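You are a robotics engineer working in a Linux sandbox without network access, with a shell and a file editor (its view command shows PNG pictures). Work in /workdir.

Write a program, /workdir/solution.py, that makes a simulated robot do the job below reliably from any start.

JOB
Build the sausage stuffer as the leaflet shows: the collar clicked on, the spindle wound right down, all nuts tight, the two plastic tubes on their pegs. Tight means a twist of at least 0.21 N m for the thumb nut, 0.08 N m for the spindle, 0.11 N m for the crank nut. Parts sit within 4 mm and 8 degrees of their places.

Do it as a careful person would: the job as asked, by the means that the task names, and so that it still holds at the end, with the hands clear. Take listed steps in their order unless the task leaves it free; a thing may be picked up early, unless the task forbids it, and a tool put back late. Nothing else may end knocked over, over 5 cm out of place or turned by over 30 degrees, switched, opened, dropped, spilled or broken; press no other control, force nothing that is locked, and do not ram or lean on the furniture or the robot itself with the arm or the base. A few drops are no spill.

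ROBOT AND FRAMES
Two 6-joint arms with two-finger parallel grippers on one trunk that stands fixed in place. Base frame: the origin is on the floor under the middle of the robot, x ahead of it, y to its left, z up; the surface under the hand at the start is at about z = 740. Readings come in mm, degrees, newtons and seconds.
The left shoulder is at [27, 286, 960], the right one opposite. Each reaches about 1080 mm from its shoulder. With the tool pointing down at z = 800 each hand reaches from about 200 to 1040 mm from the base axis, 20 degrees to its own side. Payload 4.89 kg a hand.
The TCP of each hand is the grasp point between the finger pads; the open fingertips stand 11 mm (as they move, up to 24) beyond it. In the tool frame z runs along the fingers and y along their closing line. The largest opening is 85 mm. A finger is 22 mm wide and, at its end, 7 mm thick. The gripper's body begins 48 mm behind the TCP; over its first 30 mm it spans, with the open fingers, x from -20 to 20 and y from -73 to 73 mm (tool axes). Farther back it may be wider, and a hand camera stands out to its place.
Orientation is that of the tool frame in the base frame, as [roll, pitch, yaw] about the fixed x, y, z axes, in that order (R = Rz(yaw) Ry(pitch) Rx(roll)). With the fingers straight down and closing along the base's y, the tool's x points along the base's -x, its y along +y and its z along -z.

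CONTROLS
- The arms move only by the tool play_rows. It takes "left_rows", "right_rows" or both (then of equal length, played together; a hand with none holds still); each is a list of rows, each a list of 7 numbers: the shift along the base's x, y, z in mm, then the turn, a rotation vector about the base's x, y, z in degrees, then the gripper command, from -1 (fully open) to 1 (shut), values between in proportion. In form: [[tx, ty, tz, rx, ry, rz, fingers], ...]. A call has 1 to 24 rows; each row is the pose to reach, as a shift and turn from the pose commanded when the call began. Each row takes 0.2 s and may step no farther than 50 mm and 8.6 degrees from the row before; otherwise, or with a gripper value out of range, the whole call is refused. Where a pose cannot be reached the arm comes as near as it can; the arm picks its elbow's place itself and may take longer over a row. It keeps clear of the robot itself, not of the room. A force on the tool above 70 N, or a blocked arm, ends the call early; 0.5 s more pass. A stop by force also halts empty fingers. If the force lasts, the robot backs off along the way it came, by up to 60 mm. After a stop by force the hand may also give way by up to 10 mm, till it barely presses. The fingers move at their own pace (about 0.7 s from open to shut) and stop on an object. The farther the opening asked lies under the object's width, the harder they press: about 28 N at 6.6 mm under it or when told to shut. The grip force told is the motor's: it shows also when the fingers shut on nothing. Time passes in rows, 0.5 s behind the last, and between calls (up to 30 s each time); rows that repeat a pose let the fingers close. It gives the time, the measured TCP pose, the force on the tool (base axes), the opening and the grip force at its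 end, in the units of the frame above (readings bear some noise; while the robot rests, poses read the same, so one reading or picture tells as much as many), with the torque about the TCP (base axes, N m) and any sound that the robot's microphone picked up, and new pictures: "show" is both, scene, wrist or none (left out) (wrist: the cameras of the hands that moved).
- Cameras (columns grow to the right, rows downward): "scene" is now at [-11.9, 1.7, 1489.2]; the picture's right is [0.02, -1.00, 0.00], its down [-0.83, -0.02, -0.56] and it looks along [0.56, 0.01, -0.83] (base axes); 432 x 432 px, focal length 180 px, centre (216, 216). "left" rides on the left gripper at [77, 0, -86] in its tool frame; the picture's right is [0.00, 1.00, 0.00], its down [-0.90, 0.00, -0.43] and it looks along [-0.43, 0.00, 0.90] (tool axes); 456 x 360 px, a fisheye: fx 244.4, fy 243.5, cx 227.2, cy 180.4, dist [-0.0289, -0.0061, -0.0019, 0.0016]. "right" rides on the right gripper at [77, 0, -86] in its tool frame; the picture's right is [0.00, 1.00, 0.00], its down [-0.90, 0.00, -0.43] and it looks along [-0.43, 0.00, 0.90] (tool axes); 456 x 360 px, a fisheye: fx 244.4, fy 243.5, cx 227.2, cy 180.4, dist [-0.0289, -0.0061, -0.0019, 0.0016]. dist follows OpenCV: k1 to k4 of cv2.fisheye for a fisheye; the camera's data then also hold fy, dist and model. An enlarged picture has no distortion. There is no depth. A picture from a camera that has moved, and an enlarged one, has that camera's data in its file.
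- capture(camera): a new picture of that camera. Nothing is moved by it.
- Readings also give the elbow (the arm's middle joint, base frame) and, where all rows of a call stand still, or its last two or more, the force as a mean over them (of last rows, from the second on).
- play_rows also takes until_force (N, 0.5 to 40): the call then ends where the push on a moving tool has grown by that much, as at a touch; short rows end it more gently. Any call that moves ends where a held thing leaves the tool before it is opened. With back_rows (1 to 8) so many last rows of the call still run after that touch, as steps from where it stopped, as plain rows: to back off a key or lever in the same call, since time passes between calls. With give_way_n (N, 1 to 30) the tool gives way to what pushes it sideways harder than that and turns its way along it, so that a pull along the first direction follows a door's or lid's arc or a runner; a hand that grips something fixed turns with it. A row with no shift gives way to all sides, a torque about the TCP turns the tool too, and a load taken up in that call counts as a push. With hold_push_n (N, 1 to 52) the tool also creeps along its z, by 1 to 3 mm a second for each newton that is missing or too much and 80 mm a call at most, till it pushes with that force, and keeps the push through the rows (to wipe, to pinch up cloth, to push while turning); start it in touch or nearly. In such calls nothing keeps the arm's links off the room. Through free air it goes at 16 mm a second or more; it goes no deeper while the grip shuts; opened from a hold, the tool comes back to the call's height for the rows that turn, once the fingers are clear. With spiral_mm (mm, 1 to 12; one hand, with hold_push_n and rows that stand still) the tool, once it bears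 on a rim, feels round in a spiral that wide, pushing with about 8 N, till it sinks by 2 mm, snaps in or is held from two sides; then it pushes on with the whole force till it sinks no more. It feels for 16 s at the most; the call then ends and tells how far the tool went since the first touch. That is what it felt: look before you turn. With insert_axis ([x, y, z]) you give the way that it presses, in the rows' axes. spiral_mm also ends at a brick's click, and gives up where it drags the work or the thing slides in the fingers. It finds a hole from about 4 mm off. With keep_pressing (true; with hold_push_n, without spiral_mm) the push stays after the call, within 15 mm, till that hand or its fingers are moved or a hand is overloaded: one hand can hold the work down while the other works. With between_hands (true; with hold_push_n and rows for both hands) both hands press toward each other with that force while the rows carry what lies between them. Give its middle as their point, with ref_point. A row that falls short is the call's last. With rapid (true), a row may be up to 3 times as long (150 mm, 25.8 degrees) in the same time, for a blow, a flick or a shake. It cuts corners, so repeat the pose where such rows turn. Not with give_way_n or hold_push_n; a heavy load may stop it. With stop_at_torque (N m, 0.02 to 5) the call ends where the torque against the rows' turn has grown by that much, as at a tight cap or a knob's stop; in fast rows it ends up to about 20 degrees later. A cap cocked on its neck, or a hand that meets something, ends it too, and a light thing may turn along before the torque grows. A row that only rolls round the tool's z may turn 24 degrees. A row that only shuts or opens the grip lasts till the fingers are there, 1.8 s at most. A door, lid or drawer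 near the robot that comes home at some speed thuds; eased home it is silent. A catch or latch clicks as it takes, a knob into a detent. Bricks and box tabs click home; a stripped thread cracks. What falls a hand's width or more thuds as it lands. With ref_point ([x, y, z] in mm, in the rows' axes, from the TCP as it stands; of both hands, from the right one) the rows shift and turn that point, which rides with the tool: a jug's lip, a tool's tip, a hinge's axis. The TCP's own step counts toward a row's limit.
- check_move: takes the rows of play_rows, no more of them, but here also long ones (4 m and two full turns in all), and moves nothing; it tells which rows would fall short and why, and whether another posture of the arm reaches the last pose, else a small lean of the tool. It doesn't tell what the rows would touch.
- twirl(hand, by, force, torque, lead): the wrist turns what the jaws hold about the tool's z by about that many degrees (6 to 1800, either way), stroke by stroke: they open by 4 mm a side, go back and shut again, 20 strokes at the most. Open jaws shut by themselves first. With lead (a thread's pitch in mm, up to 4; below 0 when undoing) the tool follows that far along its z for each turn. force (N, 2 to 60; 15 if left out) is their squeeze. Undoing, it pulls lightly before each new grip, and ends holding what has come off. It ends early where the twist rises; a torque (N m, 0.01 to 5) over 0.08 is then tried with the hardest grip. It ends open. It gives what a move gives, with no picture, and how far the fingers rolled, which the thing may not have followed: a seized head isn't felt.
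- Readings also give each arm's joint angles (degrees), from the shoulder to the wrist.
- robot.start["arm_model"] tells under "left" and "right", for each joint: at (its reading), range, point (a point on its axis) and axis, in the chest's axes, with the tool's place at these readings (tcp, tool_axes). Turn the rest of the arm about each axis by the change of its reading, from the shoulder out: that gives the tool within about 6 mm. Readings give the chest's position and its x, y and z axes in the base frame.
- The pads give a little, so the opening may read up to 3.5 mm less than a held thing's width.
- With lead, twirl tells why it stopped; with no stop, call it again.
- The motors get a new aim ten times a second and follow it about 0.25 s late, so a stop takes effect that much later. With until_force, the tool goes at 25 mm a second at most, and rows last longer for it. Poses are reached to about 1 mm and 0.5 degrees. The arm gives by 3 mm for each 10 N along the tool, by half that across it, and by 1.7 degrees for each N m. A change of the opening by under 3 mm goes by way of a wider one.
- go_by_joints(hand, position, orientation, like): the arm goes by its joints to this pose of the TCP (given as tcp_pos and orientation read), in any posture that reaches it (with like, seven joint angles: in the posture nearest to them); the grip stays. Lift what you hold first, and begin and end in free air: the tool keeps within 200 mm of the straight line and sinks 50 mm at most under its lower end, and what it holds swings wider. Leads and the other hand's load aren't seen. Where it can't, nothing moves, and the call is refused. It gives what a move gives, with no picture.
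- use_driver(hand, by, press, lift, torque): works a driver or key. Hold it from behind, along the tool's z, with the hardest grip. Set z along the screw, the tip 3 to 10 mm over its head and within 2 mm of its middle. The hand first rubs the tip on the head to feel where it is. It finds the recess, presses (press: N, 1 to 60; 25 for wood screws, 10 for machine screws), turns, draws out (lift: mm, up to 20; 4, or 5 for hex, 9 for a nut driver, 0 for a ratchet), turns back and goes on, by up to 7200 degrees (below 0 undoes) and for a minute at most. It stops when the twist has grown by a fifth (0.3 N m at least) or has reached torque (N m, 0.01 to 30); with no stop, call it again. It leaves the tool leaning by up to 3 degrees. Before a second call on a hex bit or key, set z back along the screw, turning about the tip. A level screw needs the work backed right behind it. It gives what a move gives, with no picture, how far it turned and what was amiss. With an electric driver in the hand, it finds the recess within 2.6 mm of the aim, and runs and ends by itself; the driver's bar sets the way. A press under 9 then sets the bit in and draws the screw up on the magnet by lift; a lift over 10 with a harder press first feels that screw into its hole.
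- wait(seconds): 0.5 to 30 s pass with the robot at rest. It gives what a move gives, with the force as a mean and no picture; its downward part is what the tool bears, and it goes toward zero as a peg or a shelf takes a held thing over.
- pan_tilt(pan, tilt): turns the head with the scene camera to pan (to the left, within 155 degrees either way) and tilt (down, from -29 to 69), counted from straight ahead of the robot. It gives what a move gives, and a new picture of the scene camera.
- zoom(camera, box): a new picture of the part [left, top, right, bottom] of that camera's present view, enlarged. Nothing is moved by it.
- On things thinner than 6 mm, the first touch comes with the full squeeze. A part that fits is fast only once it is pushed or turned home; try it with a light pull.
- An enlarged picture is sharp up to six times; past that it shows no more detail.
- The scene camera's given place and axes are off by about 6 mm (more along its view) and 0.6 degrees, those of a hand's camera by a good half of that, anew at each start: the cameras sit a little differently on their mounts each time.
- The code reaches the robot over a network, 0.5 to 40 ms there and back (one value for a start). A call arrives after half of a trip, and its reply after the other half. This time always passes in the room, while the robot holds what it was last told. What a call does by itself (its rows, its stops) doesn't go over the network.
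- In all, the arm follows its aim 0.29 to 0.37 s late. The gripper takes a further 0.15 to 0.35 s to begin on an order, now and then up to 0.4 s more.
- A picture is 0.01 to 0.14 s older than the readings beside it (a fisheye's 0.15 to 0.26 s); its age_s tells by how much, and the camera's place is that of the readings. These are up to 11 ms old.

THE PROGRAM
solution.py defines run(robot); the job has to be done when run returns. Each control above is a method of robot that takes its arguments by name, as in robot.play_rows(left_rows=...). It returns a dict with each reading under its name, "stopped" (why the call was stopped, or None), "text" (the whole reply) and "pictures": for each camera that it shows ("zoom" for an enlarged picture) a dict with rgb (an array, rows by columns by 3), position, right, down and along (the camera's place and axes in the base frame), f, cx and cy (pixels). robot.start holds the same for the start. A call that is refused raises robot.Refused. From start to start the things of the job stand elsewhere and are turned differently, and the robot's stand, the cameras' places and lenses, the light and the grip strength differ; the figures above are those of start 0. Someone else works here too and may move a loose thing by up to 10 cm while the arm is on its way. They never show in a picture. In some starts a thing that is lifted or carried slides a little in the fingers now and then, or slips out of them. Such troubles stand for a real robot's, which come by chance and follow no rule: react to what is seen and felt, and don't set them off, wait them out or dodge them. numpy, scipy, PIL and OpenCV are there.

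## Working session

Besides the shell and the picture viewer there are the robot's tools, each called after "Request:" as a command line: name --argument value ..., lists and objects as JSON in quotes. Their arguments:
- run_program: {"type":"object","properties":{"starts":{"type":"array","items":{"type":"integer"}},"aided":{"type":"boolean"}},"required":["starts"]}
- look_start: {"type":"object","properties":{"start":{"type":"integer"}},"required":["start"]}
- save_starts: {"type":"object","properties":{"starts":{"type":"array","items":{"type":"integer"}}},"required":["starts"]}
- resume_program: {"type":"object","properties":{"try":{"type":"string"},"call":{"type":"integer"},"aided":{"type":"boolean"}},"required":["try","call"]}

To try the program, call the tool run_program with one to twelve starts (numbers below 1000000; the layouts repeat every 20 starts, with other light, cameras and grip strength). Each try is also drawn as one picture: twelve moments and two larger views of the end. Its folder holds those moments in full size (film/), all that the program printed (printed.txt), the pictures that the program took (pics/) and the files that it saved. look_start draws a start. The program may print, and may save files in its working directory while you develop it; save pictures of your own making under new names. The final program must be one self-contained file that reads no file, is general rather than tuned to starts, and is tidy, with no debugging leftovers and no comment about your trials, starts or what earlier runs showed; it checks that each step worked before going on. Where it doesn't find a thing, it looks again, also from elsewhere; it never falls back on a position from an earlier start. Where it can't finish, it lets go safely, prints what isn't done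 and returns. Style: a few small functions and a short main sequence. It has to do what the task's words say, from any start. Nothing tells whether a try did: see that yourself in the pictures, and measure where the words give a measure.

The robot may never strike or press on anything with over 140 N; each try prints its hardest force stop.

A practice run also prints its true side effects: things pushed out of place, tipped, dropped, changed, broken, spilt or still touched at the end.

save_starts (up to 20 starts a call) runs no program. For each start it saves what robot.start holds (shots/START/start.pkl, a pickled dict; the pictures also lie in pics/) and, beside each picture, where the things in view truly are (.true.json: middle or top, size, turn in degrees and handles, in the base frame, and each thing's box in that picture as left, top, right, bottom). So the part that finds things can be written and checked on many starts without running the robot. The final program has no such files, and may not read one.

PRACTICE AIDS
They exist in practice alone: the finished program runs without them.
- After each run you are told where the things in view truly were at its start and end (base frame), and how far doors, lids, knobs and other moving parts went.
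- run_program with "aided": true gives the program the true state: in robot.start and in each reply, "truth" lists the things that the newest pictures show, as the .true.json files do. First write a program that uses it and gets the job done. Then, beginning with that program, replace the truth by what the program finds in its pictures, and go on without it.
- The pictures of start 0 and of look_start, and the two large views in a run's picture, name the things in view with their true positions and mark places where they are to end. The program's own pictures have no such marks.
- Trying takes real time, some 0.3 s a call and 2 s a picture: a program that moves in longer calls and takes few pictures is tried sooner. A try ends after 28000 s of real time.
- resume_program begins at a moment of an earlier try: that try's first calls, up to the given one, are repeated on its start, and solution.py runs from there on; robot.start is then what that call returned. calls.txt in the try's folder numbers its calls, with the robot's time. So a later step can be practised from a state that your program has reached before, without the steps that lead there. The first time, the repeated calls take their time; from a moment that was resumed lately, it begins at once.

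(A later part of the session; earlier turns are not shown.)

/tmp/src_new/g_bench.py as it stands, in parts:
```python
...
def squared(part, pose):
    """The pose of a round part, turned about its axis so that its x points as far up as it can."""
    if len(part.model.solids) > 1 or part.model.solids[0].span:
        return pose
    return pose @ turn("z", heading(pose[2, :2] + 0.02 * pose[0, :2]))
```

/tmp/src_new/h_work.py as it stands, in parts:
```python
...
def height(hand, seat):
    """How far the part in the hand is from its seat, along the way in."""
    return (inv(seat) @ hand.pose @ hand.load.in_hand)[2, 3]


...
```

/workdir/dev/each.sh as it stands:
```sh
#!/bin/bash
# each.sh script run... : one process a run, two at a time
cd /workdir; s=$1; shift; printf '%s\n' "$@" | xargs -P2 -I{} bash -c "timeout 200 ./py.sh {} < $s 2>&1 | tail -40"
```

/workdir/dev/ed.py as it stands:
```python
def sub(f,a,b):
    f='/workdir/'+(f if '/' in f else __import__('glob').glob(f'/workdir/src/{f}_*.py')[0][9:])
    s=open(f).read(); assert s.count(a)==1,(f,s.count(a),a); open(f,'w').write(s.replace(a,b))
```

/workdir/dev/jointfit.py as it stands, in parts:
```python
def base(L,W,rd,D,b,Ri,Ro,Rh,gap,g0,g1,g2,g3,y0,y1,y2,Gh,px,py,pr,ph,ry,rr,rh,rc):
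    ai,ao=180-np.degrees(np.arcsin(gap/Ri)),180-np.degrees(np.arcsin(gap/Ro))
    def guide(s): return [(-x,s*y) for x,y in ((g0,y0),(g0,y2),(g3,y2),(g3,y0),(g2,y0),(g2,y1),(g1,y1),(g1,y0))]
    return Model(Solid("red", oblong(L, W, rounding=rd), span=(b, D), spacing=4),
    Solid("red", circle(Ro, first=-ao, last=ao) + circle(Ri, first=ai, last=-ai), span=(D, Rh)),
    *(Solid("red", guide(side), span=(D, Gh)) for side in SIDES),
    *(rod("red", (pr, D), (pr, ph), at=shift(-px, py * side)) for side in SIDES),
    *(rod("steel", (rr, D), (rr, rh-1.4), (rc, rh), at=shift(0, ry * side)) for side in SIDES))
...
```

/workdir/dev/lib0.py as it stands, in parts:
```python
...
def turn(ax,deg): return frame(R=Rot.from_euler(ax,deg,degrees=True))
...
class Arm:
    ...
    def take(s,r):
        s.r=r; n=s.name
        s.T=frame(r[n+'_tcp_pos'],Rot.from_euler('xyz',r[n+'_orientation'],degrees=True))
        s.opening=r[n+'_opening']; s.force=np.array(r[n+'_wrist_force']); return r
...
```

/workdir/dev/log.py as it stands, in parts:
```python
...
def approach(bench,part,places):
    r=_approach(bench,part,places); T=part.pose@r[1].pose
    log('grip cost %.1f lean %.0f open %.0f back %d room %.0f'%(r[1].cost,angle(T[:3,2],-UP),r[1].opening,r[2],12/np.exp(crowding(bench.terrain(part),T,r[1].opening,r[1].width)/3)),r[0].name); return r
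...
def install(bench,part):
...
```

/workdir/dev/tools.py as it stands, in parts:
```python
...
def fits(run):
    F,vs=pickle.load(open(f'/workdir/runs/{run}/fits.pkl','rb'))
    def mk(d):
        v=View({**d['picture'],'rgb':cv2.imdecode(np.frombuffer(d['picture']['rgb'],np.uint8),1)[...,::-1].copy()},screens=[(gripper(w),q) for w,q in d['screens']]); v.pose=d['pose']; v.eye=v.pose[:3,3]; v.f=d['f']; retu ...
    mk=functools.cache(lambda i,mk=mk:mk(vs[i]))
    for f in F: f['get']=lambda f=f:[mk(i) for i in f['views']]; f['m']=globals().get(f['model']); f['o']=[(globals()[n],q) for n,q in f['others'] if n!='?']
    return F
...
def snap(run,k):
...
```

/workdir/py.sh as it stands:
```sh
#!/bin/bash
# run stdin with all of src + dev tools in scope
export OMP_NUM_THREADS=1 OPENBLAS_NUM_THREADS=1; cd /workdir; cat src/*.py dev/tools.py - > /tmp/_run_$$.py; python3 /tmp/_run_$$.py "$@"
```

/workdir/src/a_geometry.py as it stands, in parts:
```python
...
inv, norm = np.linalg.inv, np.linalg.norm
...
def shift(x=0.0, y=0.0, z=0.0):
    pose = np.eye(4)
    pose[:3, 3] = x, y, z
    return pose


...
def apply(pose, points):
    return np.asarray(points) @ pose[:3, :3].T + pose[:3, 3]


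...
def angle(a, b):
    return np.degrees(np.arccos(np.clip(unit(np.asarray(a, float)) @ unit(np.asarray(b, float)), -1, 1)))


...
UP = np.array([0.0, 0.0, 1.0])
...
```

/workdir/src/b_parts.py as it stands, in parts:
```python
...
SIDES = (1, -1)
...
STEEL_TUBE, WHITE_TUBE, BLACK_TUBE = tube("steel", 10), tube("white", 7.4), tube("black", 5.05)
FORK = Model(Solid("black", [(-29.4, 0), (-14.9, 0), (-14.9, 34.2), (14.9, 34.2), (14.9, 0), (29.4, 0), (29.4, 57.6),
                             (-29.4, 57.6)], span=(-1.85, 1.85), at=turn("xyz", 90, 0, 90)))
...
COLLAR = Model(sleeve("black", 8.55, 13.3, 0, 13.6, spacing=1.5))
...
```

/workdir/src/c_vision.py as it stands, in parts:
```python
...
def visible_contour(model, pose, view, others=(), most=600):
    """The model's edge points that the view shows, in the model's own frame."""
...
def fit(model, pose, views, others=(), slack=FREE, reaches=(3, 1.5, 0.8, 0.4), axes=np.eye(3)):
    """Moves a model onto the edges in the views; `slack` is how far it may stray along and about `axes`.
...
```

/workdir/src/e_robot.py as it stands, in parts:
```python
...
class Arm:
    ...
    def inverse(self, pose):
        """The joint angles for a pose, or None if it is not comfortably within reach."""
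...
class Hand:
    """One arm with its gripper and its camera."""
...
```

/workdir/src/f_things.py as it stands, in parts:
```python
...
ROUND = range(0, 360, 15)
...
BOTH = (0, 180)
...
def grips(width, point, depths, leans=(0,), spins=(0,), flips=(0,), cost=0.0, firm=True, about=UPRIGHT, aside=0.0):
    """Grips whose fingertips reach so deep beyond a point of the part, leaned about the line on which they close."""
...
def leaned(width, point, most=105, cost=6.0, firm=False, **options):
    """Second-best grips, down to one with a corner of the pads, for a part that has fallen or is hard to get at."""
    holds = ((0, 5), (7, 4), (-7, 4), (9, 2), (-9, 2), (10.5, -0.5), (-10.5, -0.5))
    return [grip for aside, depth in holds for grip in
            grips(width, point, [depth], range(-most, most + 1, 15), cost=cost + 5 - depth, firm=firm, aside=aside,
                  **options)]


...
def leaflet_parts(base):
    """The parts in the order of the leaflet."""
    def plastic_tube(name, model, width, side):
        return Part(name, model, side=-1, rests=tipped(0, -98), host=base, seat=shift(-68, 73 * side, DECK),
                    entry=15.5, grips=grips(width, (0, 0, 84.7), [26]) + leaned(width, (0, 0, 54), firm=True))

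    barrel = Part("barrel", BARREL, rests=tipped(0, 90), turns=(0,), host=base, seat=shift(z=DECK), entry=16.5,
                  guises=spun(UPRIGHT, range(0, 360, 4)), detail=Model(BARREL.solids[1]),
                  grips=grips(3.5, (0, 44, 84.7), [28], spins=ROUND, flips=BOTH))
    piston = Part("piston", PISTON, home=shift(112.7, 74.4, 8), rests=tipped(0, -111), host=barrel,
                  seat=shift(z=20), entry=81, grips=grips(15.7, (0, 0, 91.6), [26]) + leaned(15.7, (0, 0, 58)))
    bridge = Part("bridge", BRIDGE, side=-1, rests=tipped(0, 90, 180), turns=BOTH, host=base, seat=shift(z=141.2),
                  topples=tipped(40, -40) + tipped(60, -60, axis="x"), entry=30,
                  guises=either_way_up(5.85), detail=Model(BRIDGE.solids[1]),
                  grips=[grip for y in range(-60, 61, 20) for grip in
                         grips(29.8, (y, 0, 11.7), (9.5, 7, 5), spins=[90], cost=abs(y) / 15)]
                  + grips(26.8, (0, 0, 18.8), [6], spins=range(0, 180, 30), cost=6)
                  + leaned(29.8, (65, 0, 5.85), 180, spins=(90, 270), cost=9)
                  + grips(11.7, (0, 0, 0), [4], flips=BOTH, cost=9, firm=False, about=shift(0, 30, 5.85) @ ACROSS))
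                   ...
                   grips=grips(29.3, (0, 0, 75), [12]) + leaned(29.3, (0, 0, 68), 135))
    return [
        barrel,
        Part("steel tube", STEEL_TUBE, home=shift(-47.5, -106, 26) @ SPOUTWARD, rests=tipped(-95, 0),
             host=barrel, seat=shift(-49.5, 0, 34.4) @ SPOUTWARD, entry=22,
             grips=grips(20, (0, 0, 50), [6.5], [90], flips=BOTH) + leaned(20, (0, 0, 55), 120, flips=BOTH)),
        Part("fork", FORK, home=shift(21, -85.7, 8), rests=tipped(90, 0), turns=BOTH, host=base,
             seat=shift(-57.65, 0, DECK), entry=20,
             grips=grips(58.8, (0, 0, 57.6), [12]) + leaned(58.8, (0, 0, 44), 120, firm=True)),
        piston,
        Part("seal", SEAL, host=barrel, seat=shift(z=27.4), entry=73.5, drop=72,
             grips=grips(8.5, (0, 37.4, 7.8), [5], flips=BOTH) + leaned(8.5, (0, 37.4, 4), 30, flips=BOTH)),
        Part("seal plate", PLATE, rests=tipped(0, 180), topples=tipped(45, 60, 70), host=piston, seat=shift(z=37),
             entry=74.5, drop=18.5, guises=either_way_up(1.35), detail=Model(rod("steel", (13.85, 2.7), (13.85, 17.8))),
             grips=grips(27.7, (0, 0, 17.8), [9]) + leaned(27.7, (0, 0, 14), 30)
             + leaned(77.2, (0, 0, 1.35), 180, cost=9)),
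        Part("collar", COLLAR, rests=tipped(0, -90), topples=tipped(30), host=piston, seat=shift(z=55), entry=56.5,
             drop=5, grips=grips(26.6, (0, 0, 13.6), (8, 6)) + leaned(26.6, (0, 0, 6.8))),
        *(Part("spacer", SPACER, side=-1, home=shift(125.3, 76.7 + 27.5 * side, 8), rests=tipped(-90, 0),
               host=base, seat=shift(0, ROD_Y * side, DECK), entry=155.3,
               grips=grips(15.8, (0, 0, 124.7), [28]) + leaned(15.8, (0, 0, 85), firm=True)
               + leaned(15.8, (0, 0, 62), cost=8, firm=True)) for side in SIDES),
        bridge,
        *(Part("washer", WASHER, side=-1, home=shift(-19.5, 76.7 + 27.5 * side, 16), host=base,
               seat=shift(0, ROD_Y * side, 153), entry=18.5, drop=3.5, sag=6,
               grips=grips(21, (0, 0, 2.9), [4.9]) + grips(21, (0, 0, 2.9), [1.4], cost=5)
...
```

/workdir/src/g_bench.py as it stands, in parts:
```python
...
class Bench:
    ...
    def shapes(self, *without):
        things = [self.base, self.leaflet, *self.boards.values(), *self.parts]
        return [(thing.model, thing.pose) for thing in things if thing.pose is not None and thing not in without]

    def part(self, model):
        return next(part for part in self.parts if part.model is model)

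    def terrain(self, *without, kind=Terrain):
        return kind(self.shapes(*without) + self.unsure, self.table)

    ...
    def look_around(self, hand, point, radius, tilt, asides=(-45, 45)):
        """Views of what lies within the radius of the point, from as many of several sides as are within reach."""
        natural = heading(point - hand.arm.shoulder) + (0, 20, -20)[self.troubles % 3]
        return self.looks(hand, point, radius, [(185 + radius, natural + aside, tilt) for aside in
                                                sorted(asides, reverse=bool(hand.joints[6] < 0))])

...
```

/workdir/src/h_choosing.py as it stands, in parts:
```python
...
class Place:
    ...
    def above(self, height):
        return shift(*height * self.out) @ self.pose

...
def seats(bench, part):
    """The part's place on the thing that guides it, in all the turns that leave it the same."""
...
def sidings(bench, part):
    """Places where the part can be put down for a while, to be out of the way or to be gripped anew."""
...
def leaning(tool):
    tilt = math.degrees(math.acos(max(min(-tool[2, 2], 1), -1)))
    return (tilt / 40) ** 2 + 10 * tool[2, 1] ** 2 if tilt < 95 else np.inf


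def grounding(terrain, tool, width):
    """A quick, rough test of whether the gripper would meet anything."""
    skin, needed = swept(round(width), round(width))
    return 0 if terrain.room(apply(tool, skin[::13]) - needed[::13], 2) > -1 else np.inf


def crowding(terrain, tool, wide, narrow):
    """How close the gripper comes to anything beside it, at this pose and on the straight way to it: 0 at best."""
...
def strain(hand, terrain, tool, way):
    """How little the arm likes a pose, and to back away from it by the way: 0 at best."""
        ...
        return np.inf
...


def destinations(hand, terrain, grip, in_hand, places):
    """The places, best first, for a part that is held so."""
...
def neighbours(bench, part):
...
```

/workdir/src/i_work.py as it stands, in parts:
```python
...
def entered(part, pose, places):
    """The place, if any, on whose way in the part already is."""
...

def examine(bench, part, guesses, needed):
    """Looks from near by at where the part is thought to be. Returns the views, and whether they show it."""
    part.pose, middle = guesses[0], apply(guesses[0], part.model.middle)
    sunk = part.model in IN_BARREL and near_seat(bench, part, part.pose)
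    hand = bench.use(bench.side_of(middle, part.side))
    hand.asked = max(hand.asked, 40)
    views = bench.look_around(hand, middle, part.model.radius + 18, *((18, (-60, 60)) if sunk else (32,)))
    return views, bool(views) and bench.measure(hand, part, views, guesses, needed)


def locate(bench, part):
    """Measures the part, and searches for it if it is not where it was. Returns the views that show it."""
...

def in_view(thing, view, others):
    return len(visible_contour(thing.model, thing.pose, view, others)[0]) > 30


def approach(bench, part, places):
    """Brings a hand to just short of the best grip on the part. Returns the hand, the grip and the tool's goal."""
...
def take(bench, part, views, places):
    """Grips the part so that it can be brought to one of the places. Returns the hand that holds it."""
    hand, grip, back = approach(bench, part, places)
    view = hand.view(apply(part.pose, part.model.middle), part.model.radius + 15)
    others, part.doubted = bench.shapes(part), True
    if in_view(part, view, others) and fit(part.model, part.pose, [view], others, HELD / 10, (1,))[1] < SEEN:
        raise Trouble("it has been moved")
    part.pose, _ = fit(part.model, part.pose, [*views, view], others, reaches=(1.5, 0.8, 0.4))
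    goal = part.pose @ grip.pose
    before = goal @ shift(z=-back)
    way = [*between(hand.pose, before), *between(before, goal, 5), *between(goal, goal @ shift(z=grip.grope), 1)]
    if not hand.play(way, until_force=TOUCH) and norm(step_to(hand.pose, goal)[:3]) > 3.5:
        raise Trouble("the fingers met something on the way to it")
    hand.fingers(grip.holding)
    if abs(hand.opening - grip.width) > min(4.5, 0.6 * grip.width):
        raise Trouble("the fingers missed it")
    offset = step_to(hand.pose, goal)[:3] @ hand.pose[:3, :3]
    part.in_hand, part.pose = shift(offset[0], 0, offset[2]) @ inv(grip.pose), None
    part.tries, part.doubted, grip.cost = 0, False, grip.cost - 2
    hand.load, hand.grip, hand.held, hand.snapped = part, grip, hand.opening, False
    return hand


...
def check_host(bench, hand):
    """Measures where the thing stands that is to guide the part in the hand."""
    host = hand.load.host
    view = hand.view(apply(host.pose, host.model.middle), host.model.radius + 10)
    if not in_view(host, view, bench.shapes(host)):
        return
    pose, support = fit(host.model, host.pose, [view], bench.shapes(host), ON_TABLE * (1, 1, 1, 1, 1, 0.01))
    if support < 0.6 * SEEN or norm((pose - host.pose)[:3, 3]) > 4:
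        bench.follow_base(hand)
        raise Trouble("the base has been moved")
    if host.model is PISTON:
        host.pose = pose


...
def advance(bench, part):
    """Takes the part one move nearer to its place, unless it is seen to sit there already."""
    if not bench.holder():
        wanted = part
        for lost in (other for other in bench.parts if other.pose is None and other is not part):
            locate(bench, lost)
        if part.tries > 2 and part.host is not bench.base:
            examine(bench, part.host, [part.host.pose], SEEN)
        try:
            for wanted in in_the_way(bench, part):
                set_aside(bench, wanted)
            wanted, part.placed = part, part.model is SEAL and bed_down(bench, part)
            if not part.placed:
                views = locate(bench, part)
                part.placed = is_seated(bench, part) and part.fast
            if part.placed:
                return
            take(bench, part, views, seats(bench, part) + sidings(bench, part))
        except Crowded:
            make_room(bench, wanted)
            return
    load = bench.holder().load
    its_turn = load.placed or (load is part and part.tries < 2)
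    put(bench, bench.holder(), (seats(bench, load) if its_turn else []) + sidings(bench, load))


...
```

View /workdir/v/a.png

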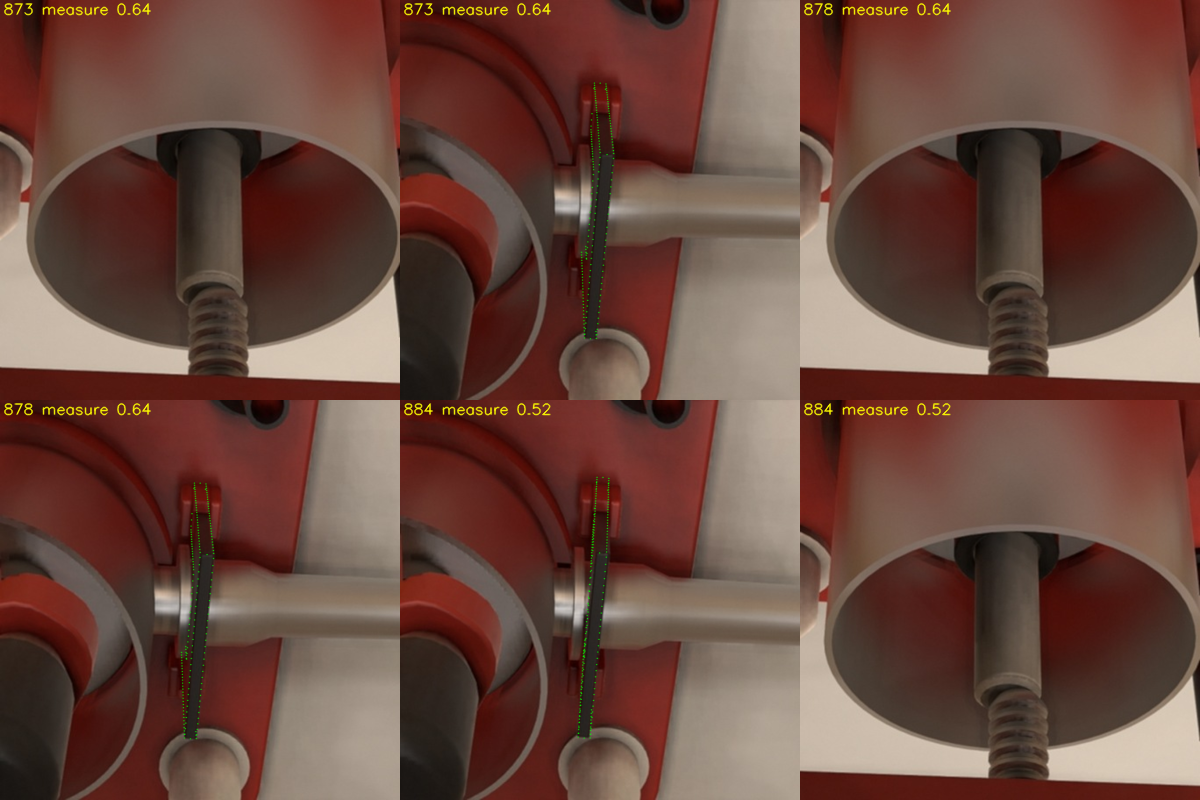

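```bash
cd /workdir && for s in 13 18 4; do echo "== $s"; awk '/FORCED DROP washer/{n++} /===== 12/{exit} n>=1' runs/035_start$s/log.txt | grep -A6 "grip cost" | grep -vE "^--| > [a-z]|sup 0.[7-9][0-9] moved \[ *-?0\.[0-9]? +-?0\. +-?0\. " | sed 's/left_mean.*//; s/STOP stopped in row \([0-9]*\).*/STOP \1/; s/{.until_force.: 4.0}//' | cut -c13-150 | head -44; done
```

```text
== 13
grip cost 7.0 lean 1 open 35 back 35 room 8 right
fit#357 take WASHER sup 0.69 moved [ 0.   0.1  0.   0.2 -0.4 -0.1] at [ 464.8 -225.2  748.9] tilt 1.6
    12r [  0.9  -0.5 -38.4   0.2  -0.5  -0.2] r  -> [ 465.1 -225.4  771.6] F [0.2 0.1 2.5] w 34.8 0.3  
    2r [0. 0. 0. 0. 0. 0.] r  -> [ 464.7 -224.7  774.9] F [-2.  -1.1 11.3] w 11.1 3.8  
TROUBLE take the fingers missed it
grip cost 8.5 lean 4 open 28 back 35 room 5 right
fit#363 take WASHER sup 0.58 moved [ 0.3  0.  -0.1  0.4 -1.3  0.1] at [ 469.4 -224.3  748.1] tilt 5.2
    13r [  1.9   0.6 -39.1   0.3  -1.3  -0. ] r  -> [ 466.7 -224.4  773.1] F [-0.1 -0.4  1.4] w 27.9 0.0 STOP 13
    2r [0. 0. 0. 0. 0. 0.] r  -> [ 466.9 -224.3  775.4] F [-1.2 -0.1  5.6] w 12.2 0.9  
TROUBLE take the fingers missed it
grip cost 15.5 lean 31 open 35 back 35 room 8 right
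fit#369 take WASHER sup 0.60 moved [-0.8  0.1  0.3 -0.5  4.7 -0.4] at [ 472.  -224.5  748.3] tilt 1.5
    12r [ -3.3  19.8 -32.9  -0.4   4.6  -0.5] r  -> [ 473.1 -226.9  773.3] F [-0.3  1.   1.9] w 35.2 0.5  
    2r [0. 0. 0. 0. 0. 0.] r  -> [ 473.9 -226.8  774.2] F [0.6 0.3 4.9] w 20.8 18.9  
grip cost 9.0 lean 2 open 35 back 35 room 12 right
fit#383 take WASHER sup 0.61 moved [-0.3  0.1 -0.5  2.4 -0.6 -0.3] at [ 553.4 -271.3  748.5] tilt 1.9
    13r [  0.4  -2.7 -38.8   2.4  -0.4  -0.3] r  -> [ 553.3 -271.6  771.4] F [-0.4  1.   0.9] w 34.9 0.0  
    2r [0. 0. 0. 0. 0. 0.] r  -> [ 553.3 -272.3  775. ] F [-2.4 -0.4 10.8] w 10.3 1.9  
TROUBLE take the fingers missed it
grip cost 10.5 lean 5 open 28 back 35 room 12 right
fit#389 take WASHER sup 0.61 moved [-0.5 -0.1 -0.7 -1.3  6.1 -0.2] at [ 556.9 -269.4  747.8] tilt 1.6
    12r [  4.7   1.8 -38.6  -1.3   6.1  -0.2] r  -> [ 557.1 -269.7  771.9] F [ 1.1 -0.5  0.3] w 27.7 0.4 STOP 12
    2r [0. 0. 0. 0. 0. 0.] r  -> [ 557.5 -269.9  775.3] F [ 0.  -0.3  1.6] w 11.7 0.1 STOP 2
TROUBLE take the fingers missed it
grip cost 11.0 lean 6 open 35 back 35 room 12 right
fit#395 take WASHER sup 0.60 moved [-0.3  0.1 -0.5  2.4  5.5  0.3] at [ 556.3 -266.6  748.3] tilt 0.5
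    12r [  5.4  -3.4 -39.    2.5   5.3   0.4] r  -> [ 557.5 -267.5  771. ] F [-0.7  0.8  4. ] w 34.8 0.4  
    2r [0. 0. 0. 0. 0. 0.] r  -> [ 558.1 -268.   772. ] F [-0.9 -1.1  5.1] w 21.6 19.8  
grip cost 2.0 lean 7 open 35 back 35 room 3 right
fit#419 take WASHER sup 0.61 moved [ 0.   0.1 -0.4  2.2  1.1  0.3] at [ 472.4 -249.8  756.7] tilt 4.9
    9r [  4.6  -3.1 -34.3   2.5   0.9   0.7] r  -> [ 470.  -249.7  779.5] F [ 0.   0.1 -0.1] w 34.7 0.0  
    2r [0. 0. 0. 0. 0. 0.] r  -> [ 470.8 -250.4  782.4] F [ 0.  -1.6  5.5] w 13.6 4.9  
TROUBLE take the fingers missed it
grip cost 15.5 lean 9 open 35 back 35 room 8 right
fit#426 take WASHER sup 0.63 moved [ 0.1  0.1  0.   0.4 -0.3 -0.2] at [ 474.6 -261.5  753.3] tilt 29.9
    12r [ -5.5  -0.1 -38.6   0.4  -0.4  -0.2] r  -> [ 474.5 -273.2  775.9] F [ 0.4 -0.2 -0.7] w 34.9 0.0  
    2r [0. 0. 0. 0. 0. 0.] r  -> [ 474.5 -273.2  775.9] F [-0.5  0.1  0.4] w 20.4 18.4  
grip cost 7.0 lean 1 open 35 back 35 room 5 right
fit#433 take WASHER sup 0.68 moved [ 0.1  0.2 -0.1  0.4 -0.7 -0.1] at [ 471.4 -276.5  748.8] tilt 1.8
    13r [  0.4  -0.1 -38.8   0.5  -0.6  -0.2] r  -> [ 470.3 -275.7  771.8] F [ 0.  -0.4  0.5] w 34.8 0.1 STOP 13
    2r [0. 0. 0. 0. 0. 0.] r  -> [ 470.1 -275.6  775.1] F [-0.7 -0.4  1. ] w 12.1 0.5 STOP 2
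TROUBLE take the fingers missed it
grip cost 8.5 lean 3 open 28 back 35 room 5 right
fit#439 take WASHER sup 0.63 moved [ 0.3  0.1 -0.2  1.   2.3 -0.1] at [ 475.1 -276.6  748.3] tilt 1.2
== 18
grip cost 15.5 lean 21 open 35 back 35 room 12 right
fit#308 take WASHER sup 0.72 moved [-0.   0.1  0.1  0.   0.2  0. ] at [ 601.8 -292.   754. ] tilt 28.5
    13r [ 12.6  -3.6 -36.1   0.2   0.1   0.1] r  -> [ 600.3 -281.5  778.2] F [ 0.5 -0.5  0. ] w 34.9 0.1 STOP 13
    2r [0. 0. 0. 0. 0. 0.] r  -> [ 600.4 -281.4  780.5] F [-0.5 -0.5  7.2] w 13.0 2.9  
TROUBLE take the fingers missed it
grip cost 15.5 lean 1 open 35 back 35 room 8 right
fit#315 take WASHER sup 0.74 moved [-0.   0.1 -0.2  2.3  1.5  1.2] at [ 599.8 -286.2  748.5] tilt 1.8
    13r [  1.4  -1.7 -38.1   2.2   1.7   1. ] r  -> [ 600.6 -276.6  771.5] F [-0.4 -0.2  1.8] w 35.1 0.1  
    2r [0. 0. 0. 0. 0. 0.] r  -> [ 601.6 -275.9  775. ] F [3.4 3.2 8.6] w 14.9 7.7  
TROUBLE take the fingers missed it
grip cost 15.5 lean 1 open 35 back 35 room 8 right
fit#321 take WASHER sup 0.74 moved [-0.1 -0.   0.1 -1.   0.2 -0.2] at [ 598.  -286.7  748.6] tilt 1.7
    12r [ -0.7   0.2 -39.2  -1.    0.3  -0.2] r  -> [ 599.  -275.8  771.7] F [-2.  -0.1  2.4] w 34.9 0.1  
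    2r [0. 0. 0. 0. 0. 0.] r  -> [ 599.7 -275.7  774.8] F [ 0.6 -0.6 10.6] w 12.4 1.0  
TROUBLE take the fingers missed it
grip cost 15.5 lean 16 open 35 back 35 room 8 right
    13r [ -1.7  10.2 -36.7   0.4  -0.1  -0.3] r  -> [ 595.7 -281.9  773.7] F [-0.6  0.8  2.5] w 34.8 0.0  
    2r [0. 0. 0. 0. 0. 0.] r  -> [ 597.  -282.1  774.3] F [2.3 0.5 3. ] w 21.3 21.4  
grip cost 7.0 lean 2 open 35 back 35 room 12 right
    12r [ -1.   -0.2 -38.4   0.    0.4   0.2] r  -> [ 493.2 -366.1  771.4] F [-0.7 -0.3  0.3] w 34.5 0.1  
    2r [0. 0. 0. 0. 0. 0.] r  -> [ 493.4 -365.8  775.5] F [0.  0.4 2.3] w 12.2 0.1 STOP 2
TROUBLE take the fingers missed it
grip cost 8.5 lean 1 open 28 back 35 room 12 right
fit#349 take WASHER sup 0.71 moved [ 0.   0.1 -0.   0.3  0.3  0.1] at [ 492.7 -371.5  748.5] tilt 1.3
    13r [ -1.5  -0.7 -38.1   0.4   0.4   0.2] r  -> [ 493.2 -371.4  771.8] F [0.4 0.6 0.8] w 28.1 0.0  
    2r [0. 0. 0. 0. 0. 0.] r  -> [ 493.1 -371.5  772.2] F [ 0.9 -0.5  2.9] w 22.3 22.7  
grip cost 2.0 lean 1 open 35 back 35 room 5 right
    9r [ -0.4  -0.2 -34.3  -0.3   0.3   0.2] r  -> [ 605.7 -356.   778.4] F [-0.4  0.1  0.7] w 35.0 0.1  
    2r [0. 0. 0. 0. 0. 0.] r  -> [ 605.7 -356.   778.5] F [ 0.  -0.3 -0.2] w 22.1 22.9  
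== 4
grip cost 7.0 lean 33 open 35 back 35 room 3 right
fit#346 take WASHER sup 0.72 moved [ 0.  -0.1  0.1  0.1 -0.   0. ] at [ 467.3 -348.   753.2] tilt 32.9
    13r [ -0.9 -21.1 -33.6   0.2   0.2  -0.1] r  -> [ 466.1 -334.8  773.7] F [ 0.1 -0.1  1. ] w 35.6 0.3 STOP 13
    2r [0. 0. 0. 0. 0. 0.] r  -> [ 465.9 -334.   775. ] F [-0.4  0.6  5.1] w 11.6 0.1  
TROUBLE take the fingers missed it
grip cost 15.5 lean 16 open 35 back 35 room 8 right
fit#353 take WASHER sup 0.71 moved [-0.2  0.1  0.   1.1  1.   0.4] at [ 471.3 -349.7  752.4] tilt 26.6
    14r [-10.5  -1.7 -38.1   1.2   1.    0.7] r  -> [ 473.5 -339.5  776.8] F [-1.2  0.6  2.4] w 35.3 0.0  
    2r [0. 0. 0. 0. 0. 0.] r  -> [ 473.5 -339.5  776.6] F [-0.5  1.   3.2] w 20.4 26.2  
grip cost 8.5 lean 2 open 28 back 35 room 12 right
fit#367 take WASHER sup 0.68 moved [-0.1 -0.   0.  -0.4 -0.1  0.1] at [ 569.4 -370.3  747.5] tilt 1.7
    12r [ -0.4  -1.6 -38.3  -0.3  -0.1   0. ] r  -> [ 571.6 -371.4  771.8] F [0.  0.3 0.6] w 28.5 0.1 STOP 12
    2r [0. 0. 0. 0. 0. 0.] r  -> [ 571.5 -371.8  772.3] F [0.3 1.7 3. ] w 20.4 29.9  
```

```bash
cd /workdir && f() { sed 's/left_mean.*//; s/STOP stopped in row \([0-9]*\).*/STOP \1/; s/{.until_force.: 4.0}//' | cut -c1-170; }; echo == 13 crank; awk '/===== 15/,/===== 16/' runs/035_start13/log.txt | grep -A4 "grip cost" | grep -v "^--" | f | head -22; echo == 11 collar; awk '/FORCED DROP collar/,/===== 7/' runs/035_start11/log.txt | grep -E -A4 "grip cost" | f | head -11; echo == 19 crank nut; grep -B6 "fell short" runs/035_start19/log.txt | f; echo == 13 tube; grep -A1 "FORCED DROP white" runs/035_start13/log.txt | f
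```

```text
== 13 crank
 768 1778.7 grip cost 5.5 lean 1 open 31 back 35 room 5 right
 769 1778.7 fit#540 take CRANK sup 0.50 moved [-0.4 -0.   0.   0.  -0.  -0.1] at [ 669.5 -442.9  739.3] tilt 0.7
 769 1778.7 fit#541 take CRANK sup 0.41 moved [-0.8  0.9  1.3  0.6  0.2 -0.6] at [ 669.1 -442.   740.6] tilt 0.2
 770 1781.3     9r [ -0.3   1.9 -32.8   0.4  -0.2  -0.5] r  -> [ 677.  -417.2  771.5] F [-0.4  0.3  1. ] w 31.5 0.7 STOP 9
 770 1781.3 TROUBLE take the fingers met something on the way to it
 781 1797.6 grip cost 5.5 lean 0 open 31 back 35 room 5 right
 782 1797.6 fit#546 take CRANK sup 0.81 moved [ 0.4  0.   0.   0.   0.1 -0.1] at [ 670.  -442.5  740. ] tilt 0.1
 782 1797.6 fit#547 take CRANK sup 0.49 moved [ 0.2  0.3 -0.1 -0.1  0.3 -0. ] at [ 669.8 -442.2  739.9] tilt 0.3
 783 1800.5     10r [ -1.    0.3 -35.   -0.4   0.3  -0.3] r  -> [ 676.4 -419.4  770.9] F [-0.2  0.6 -0.4] w 31.2 0.6 STOP 10
 783 1800.5 TROUBLE take the fingers met something on the way to it
 794 1816.8 grip cost 4.0 lean 1 open 38 back 35 room 2 right
 795 1816.8 fit#552 take CRANK sup 0.48 moved [-0.2  0.  -0.  -0.   0.  -0.1] at [ 669.9 -442.4  740.3] tilt 1.0
 795 1816.8 fit#553 take CRANK sup 0.41 moved [-1.2  0.5  0.2 -0.5 -0.9 -1.5] at [ 668.9 -442.   740.5] tilt 1.5
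 796 1819.6     9r [ -1.6   0.4 -35.3  -0.3  -1.1  -1.4] r  -> [ 675.1 -419.4  771.2] F [-0.5  0.9  0.9] w 38.5 0.1 STOP 9
 796 1819.6 TROUBLE take the fingers met something on the way to it
 808 1841.0 grip cost 7.0 lean 1 open 31 back 35 room 5 right
 809 1841.0 fit#559 take CRANK sup 0.51 moved [-0.4  0.  -0.  -0.  -0.  -0.2] at [ 669.1 -443.   739.2] tilt 0.8
 809 1841.0 fit#560 take CRANK sup 0.39 moved [-0.7  0.7  1.2  0.2  0.5 -0.7] at [ 668.8 -442.3  740.4] tilt 0.5
 810 1843.8     9r [ -0.5   0.6 -33.8   0.4   0.5  -0.8] r  -> [ 676.9 -417.8  771.2] F [ 0.2 -0.1  0.8] w 31.5 0.0 STOP 9
 811 1845.3     2r [0. 0. 0. 0. 0. 0.] r  -> [ 676.8 -417.8  771.7] F [-0.4 -0.3  1.8] w 23.9 19.8  
== 11 collar
 368  676.1 grip cost 3.5 lean 1 open 34 back 55 room 2 left
 369  676.1 fit#281 take COLLAR sup 0.76 moved [-0.  -0.1  0.1  0.  -0.   0. ] at [611.5 -71.6 740.1] tilt 0.9
 369  676.1 fit#282 take COLLAR sup 0.63 moved [-0.3 -0.2  0.3 -0.9  0.9 -1. ] at [611.3 -71.7 740.4] tilt 1.5
 370  679.5     14r [  1.8  -1.1 -54.7  -0.9   0.9  -1. ] l  -> [612.7 -71.6 777.4] F [-0.9  0.8  1.1] w 33.7 0.1 STOP 14
 370  679.5 TROUBLE take the fingers met something on the way to it
--
 381  697.0 grip cost 10.5 lean 2 open 34 back 35 room 5 left
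 382  697.0 fit#287 take COLLAR sup 0.85 moved [ 0.1 -0.   0.   0.   0.  -0. ] at [611.6 -72.  740.1] tilt 1.7
 382  697.0 fit#288 take COLLAR sup 0.64 moved [-0.1 -0.   0.2  0.9  0.7 -2.1] at [611.5 -72.  740.2] tilt 1.1
 383  699.6     9r [  0.7  -0.  -34.4   0.7   0.5  -2. ] l  -> [612.9 -62.6 766.5] F [ 0.1 -0.6 -0.3] w 33.7 0.1  
 384  701.3     2r [0. 0. 0. 0. 0. 0.] l  -> [612.7 -63.5 766.6] F [-0.1 -0.3  0. ] w 26.8 33.7  
== 19 crank nut
 857 1875.3     check right hand would fall short: row 14 (row 14: the arm would meet the robot's body; short by 6.0 mm and 0.0 degr
 859 1881.7     15r [-10.1  -5.2 -82.  -10.9   4.5  63.3] r  -> [ 326.8 -372.7  810. ] F [-0.8 -0.5 -0.8] w 40.6 0.0  
 859 1881.7 grip cost 2.0 lean 1 open 40 back 35 room 12 right
 860 1881.7 fit#579 take CRANK_NUT sup 0.82 moved [-0.1 -0.  -0.   0.  -0.1 -0. ] at [ 327.2 -371.7  747.7] tilt 1.0
 860 1881.7 fit#580 take CRANK_NUT sup 0.61 moved [ 0.1 -0.1 -0.2  0.  -0.6 -0.1] at [ 327.3 -371.8  747.6] tilt 1.2
 861 1884.0     10r [  0.2   0.4 -34.7   0.2  -0.6  -0.2] r  -> [ 327.1 -372.6  791. ] F [-0.2  0.5 -0.7] w 40.6 0.1  right hand out of reach, approached as far as the ar
 861 1884.0 TROUBLE take the right hand fell short of its aim
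== 13 tube
 937 2201.3 FORCED DROP white tube 15 22 at [-57.2  62.5 238. ]
 937 2201.3 TROUBLE hover it has slipped out of the fingers
```

```bash
cd /workdir && cat > dev/t_case.py <<'EOF'
run,k,name={'8':('035_start8',6,'COLLAR'),'14':('035_start14',0,'BARREL'),'2':('035_start2',2,'FORK')}[sys.argv[1]]
b=snap(run,k); F=fits(run); part=b.parts[k]; part.pose=[f for f in F if f['model']==name and f['caller']=='measure' and f['support']>.5][-1]['pose']
if name=='FORK':
    print([ (p.name,p.pose[:3,3]) for p in neighbours(b,part)])
    for p in neighbours(b,part): p.pose=None
print(name,'in base',apply(inv(b.base.pose),apply(part.pose,part.model.middle)),PP(part.pose))
part.pose=squared(part); ter=b.terrain(part); places=seats(b,part)+sidings(b,part)
def count(gs):
    n=[0]*5; best=[]
    for a in part.turns:
        for g in gs:
            T=part.pose@turn('z',a)@g.pose
            if leaning(T)==np.inf: continue
            n[0]+=1
            if grounding(ter,T,g.opening): continue
            n[1]+=1
            if (c:=crowding(ter,T,g.opening,g.width))==np.inf: continue
            n[2]+=1
            for h in b.hands.values():
                if strain(h,ter,T,60*UP)<np.inf:
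                    n[3]+=1; best.append((round(g.cost+c+leaning(T),1),round(12/np.exp(c/3)),round(angle(T[:3,2],-UP)),h.name,g.opening))
    return n,sorted(best)[:3]
print('now',count(part.grips))
more={'COLLAR':lambda:[grips(26.6,(0,0,13.6),[d]) for d in (4.5,3)],
'BARREL':lambda:[grips(4.5,(0,44,84.7),[12],(-45,-30,-15,15,30,45),ROUND,BOTH,cost=6,firm=False)],
'FORK':lambda:[leaned(58.8,(0,0,14),180),leaned(58.8,(0,0,29),180),leaned(57.6,(0,0,0),180,about=shift(0,22,28.8)@turn('x',90))]}[name]()
for gs in more: print('more',count(gs))
EOF
timeout 500 dev/each.sh dev/t_case.py 8 14 2; grep -A3 "> approach fork" runs/035_start2/log.txt | tail -5 | cut -c1-200
```

```text
BARREL in base [ 3.7  -9.9  58.33] [ 574.72 -211.8   818.65] rpy [116.23 -59.65 173.72]
now ([0, 0, 0, 0, 0], [])
more ([240, 24, 10, 10, 0], [(np.float64(9.3), 8, 58, 'left', 18.5), (np.float64(9.3), 8, 58, 'right', 18.5), (np.float64(9.9), 8, 59, 'left', 18.5)])
COLLAR in base [ 0.87  0.03 63.65] [531.13  20.29 795.81] rpy [ -3.07  -4.22 120.03]
now ([4408, 211, 1, 2, 0], [(np.float64(20.5), 1, 10, 'left', 33.6), (np.float64(20.5), 1, 10, 'right', 33.6)])
more ([48, 24, 0, 0, 0], [])
more ([48, 31, 1, 2, 0], [(np.float64(5.7), 3, 5, 'left', 33.6), (np.float64(5.7), 3, 5, 'right', 33.6)])
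[('thumb nut', array([ 365.58, -164.81,  746.8 ]))]
FORK in base [-134.09  -49.25    2.33] [366.5  -50.45 741.12] rpy [ -39.93   89.35 -128.42]
now ([256, 0, 0, 0, 0], [])
more ([392, 0, 0, 0, 0], [])
more ([392, 0, 0, 0, 0], [])
more ([392, 27, 8, 16, 0], [(np.float64(12.7), 8, 1, 'left', 71.6), (np.float64(12.7), 8, 1, 'right', 71.6), (np.float64(14.2), 8, 1, 'left', 64.6)])
--
 411  793.7 > approach fork
 413  800.0     23r [ 38.1 572.1 192.1  16.   17.8  82.2] l  -> [ 400.2  518.7 1089.7] F [-0.9  0.   0.2] w 84.9 0.1  left_mean force: [-0.16, -0.11, -0.07] right_mean force: [0.01, -0.33, -0.2]
 413  800.0 TROUBLE approach there is no room to grip it
 413  800.0 > recover
```

```bash
cd /workdir && grep -n "FREE =" src/*.py && sed -n '/^def visible_contour/,/^def calibrate/p' src/c_vision.py
```

```text
src/c_vision.py:82:FREE = np.array([30, 30, 30, 30, 30, 30.0])
def visible_contour(model, pose, view, others=(), most=600):
    """The model's edge points that the view shows, in the model's own frame."""
    points, tangents = model.contour(pose, view.eye)
    chosen = np.flatnonzero(view.frames(view.project(points)))
    chosen = chosen[::len(chosen) // (2 * most) + 1]
    chosen = chosen[view.shows(points[chosen], [(model, pose), *others])]
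    return apply(inv(pose), points[chosen]), tangents[chosen] @ pose[:3, :3]


def visible_contours(model, pose, views, others=()):
    contours = [(view, *visible_contour(model, pose, view, others)) for view in views]
    return [contour for contour in contours if len(contour[1]) > 8]


def lever(points, across, pivot):
    """How a small shift (mm) and turn about the pivot (degrees) move the points across their edges."""
    return np.hstack([across, np.radians(np.cross(points - pivot, across))])


def fit(model, pose, views, others=(), slack=FREE, reaches=(3, 1.5, 0.8, 0.4), axes=np.eye(3)):
    """Moves a model onto the edges in the views; `slack` is how far it may stray along and about `axes`.

    Returns its pose and the share of its edges that were found.
    """
    start, both = pose, np.kron(np.eye(2), axes)
    stiffness = both @ np.diag(1 / slack ** 2) @ both.T
    for reach in reaches:
        contours, weights = visible_contours(model, pose, views, others), []
        for _ in range(3 if contours else 0):
            matrix, pull, weights = stiffness.copy(), stiffness @ step_to(pose, start), []
            for view, points, tangents in contours:
                points = apply(pose, points)
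                across, gap, weight = view.find_edges(points, tangents @ pose[:3, :3].T, reach)
                rows = lever(points, across, pose[:3, 3])
                matrix += rows.T * weight @ rows / reach ** 2
                pull += rows.T @ (weight * gap) / reach ** 2
                weights += weight.tolist()
            pose = nudged(pose, np.linalg.solve(matrix + 0.02 * np.eye(6) / reach ** 2, pull))
    return pose, sum(weights) / max(len(weights), 70)


def calibrate(model, pose, views, slack=LEVEL):
```

```bash
cd /workdir && cat > dev/t_vis.py <<'EOF'
run=sys.argv[1]; F=fits(run); last={}
for i,f in enumerate(F):
    if f['caller'] in('measure','<listcomp>'): last[tuple(f['views'])]=i
out=[]
for vs,i in last.items():
    f=F[i-2]
    if f['support']<.3: continue
    V=f['get'](); n=[len(visible_contour(f['m'],f['pose'],v,f['o'])[0]) for v in V]; m=[len(visible_contour(f['m'],f['pose'],v,[])[0]) for v in V]
    if len(n)<2 or min(a/max(c,1) for a,c in zip(n,m))<.4 or min(n)<60: out.append(f"{f['model']}#{i} {n}/{m}")
print(run,len(last),'; '.join(out))
EOF
timeout 500 dev/each.sh dev/t_vis.py 035_start12 033_start532 032_start502 035_start0 035_start19 033_start528
```

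```text
033_start532 41 STEEL_TUBE#66 [228, 74]/[228, 241]; FORK#88 [178, 14]/[215, 218]; FORK#649 [26, 148]/[228, 224]
035_start12 56 STEEL_TUBE#180 [229, 77]/[229, 241]; FORK#202 [170, 17]/[223, 229]; SPINDLE#574 [277, 58]/[277, 280]; BLACK_TUBE#871 [76, 275]/[279, 278]; FORK#878 [0, 193]/[247, 216]; FORK#887 [204, 4]/[224, 247]; FORK#895 [108, 39]/[227, 228]; FORK#905 [159, 29]/[227, 230]; FORK#914 [138, 0]/[217, 247]; FORK#920 [13, 151]/[230, 227]; FORK#929 [131, 0]/[228, 229]
035_start0 48 
032_start502 46 
033_start528 42 
035_start19 53 
```

```bash
cd /workdir && python3 - <<'EOF'
import sys; sys.path.insert(0,'dev')
from ed import sub
sub('i','''def in_view(thing, view, others):
    return len(visible_contour(thing.model, thing.pose, view, others)[0]) > 30


''','')
sub('i','''def examine(bench, part, guesses, needed):
''','''def in_view(thing, view, others, least=60):
    return len(visible_contour(thing.model, thing.pose, view, others)[0]) > least


def examine(bench, part, guesses, needed):
''')
sub('i','''    return views, bool(views) and bench.measure''','''    if sum(in_view(part, view, bench.shapes(part)) for view in views) < 2:
        views += bench.look_around(hand, middle, part.model.radius + 18, 20, (-110, 110))
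    return views, bool(views) and bench.measure''')
sub('i','in_view(host, view, bench.shapes(host)):','in_view(host, view, bench.shapes(host), 30):')
sub('i','''    hand, grip, back = approach(bench, part, places)
''','''    if stem := part.model is COLLAR and entered(part, part.pose, places):
        part.pose = stem.above(stem.height(part.pose))      # the piston's stem keeps it straight
    hand, grip, back = approach(bench, part, places)
''')
sub('i','''    part.pose, _ = fit(part.model, part.pose, [*views, view], others, reaches=(1.5, 0.8, 0.4))
''','''    if not stem:
        part.pose, _ = fit(part.model, part.pose, [*views, view], others, reaches=(1.5, 0.8, 0.4))
''')
sub('i','''                return
            take(bench, part, views, seats(bench, part) + sidings(bench, part))
''','''                return
            if part.model is FORK and part.tries:       # it may have knocked the steel tube off the spout
                install(bench, bench.part(STEEL_TUBE))
                views = locate(bench, part)
            take(bench, part, views, seats(bench, part) + sidings(bench, part))
''')
sub('f','''                  grips=grips(3.5, (0, 44, 84.7), [28], spins=ROUND, flips=BOTH))
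''','''                  grips=grips(3.5, (0, 44, 84.7), [28], spins=ROUND, flips=BOTH)
                  + grips(4.5, (0, 44, 84.7), [12], (-45, -25, 25, 45), ROUND, BOTH, cost=8, firm=False))
''')
sub('f','''+ leaned(58.8, (0, 0, 44), 120, firm=True)),
''','''+ leaned(58.8, (0, 0, 44), 120, firm=True)
             + [grip for side in SIDES for grip in grips(57.6, (0, 0, 0), [0.5], (90, -90), cost=10, firm=False,
                                                         about=shift(0, 22 * side, 28.8) @ turn("x", 90))]),
''')
sub('f','grips(26.6, (0, 0, 13.6), (8, 6))','grips(26.6, (0, 0, 13.6), (8, 6, 4))')
EOF
cat > dev/t_case2.py <<'EOF'
run,k,name={'8':('035_start8',6,'COLLAR'),'14':('035_start14',0,'BARREL'),'2':('035_start2',2,'FORK')}[sys.argv[1]]
b=snap(run,k); F=fits(run); part=b.parts[k]; part.pose=[f for f in F if f['model']==name and f['caller']=='measure' and f['support']>.5][-1]['pose']
places=seats(b,part)+sidings(b,part)
if stem := part.model is COLLAR and entered(part, part.pose, places): part.pose = stem.above(stem.height(part.pose)); print('stem',stem.height(part.pose))
Hand.reaches=lambda *a:True
def fol(s,p): s.pose=p[-1]; s.joints=s.arm.inverse(p[-1]) if s.arm.inverse(p[-1]) is not None else s.joints
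Hand.follow=fol
t=time.process_time(); h,g,back=approach(b,part,places); T=part.pose@g.pose; ter=b.terrain(part)
print(name,h.name,'cost',g.cost-2,'open',g.opening,'back',back,'lean',angle(T[:3,2],-UP),'room',12/np.exp(crowding(ter,T,g.opening,g.width)/3),'cpu',time.process_time()-t)
(U,pl),c=next(destinations(h,ter,g,inv(g.pose),places)); print('  ->',pl.final,pl.pose[:3,3],'tilt',angle(pl.pose[:3,2],UP),'lean',angle(U[:3,2],-UP))
EOF
timeout 500 dev/each.sh dev/t_case2.py 8 14 2; awk 'length>120' src/*.py; grep -h -E -A12 "SEARCH barrel.*tilt (8|9)[0-9]" runs/0*/log.txt | grep -E "grip cost" ; for r in runs/0[23]*/log.txt; do awk -v r=$r '/===== 1 /{exit} /grip cost/{ if ($7>40) print r, $0}' $r; done
```

```text
BARREL left cost 8.0 open 18.5 back 35 lean 57.94196205573993 room 8.0 cpu 0.807892573
  -> False [644.32  22.94 747.48] tilt 0.00011459665254114654 lean 45.00000000011463
stem 1.8772119491482044
COLLAR left cost 3.0 open 40.6 back 35 lean 0.00011459665254114654 room 5.0 cpu 1.0457851550000001
  -> True [530.52  19.34 793.93] tilt 0.00011459665254114654 lean 0.00011459665254114654
Traceback (most recent call last):
  File "/tmp/_run_2155.py", line 1998, in <module>
    t=time.process_time(); h,g,back=approach(b,part,places); T=part.pose@g.pose; ter=b.terrain(part)
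                                    ~~~~~~~~^^^^^^^^^^^^^^^
  File "/tmp/_run_2155.py", line 1554, in approach
    raise Crowded("there is no room to grip it")
Crowded: there is no room to grip it
```

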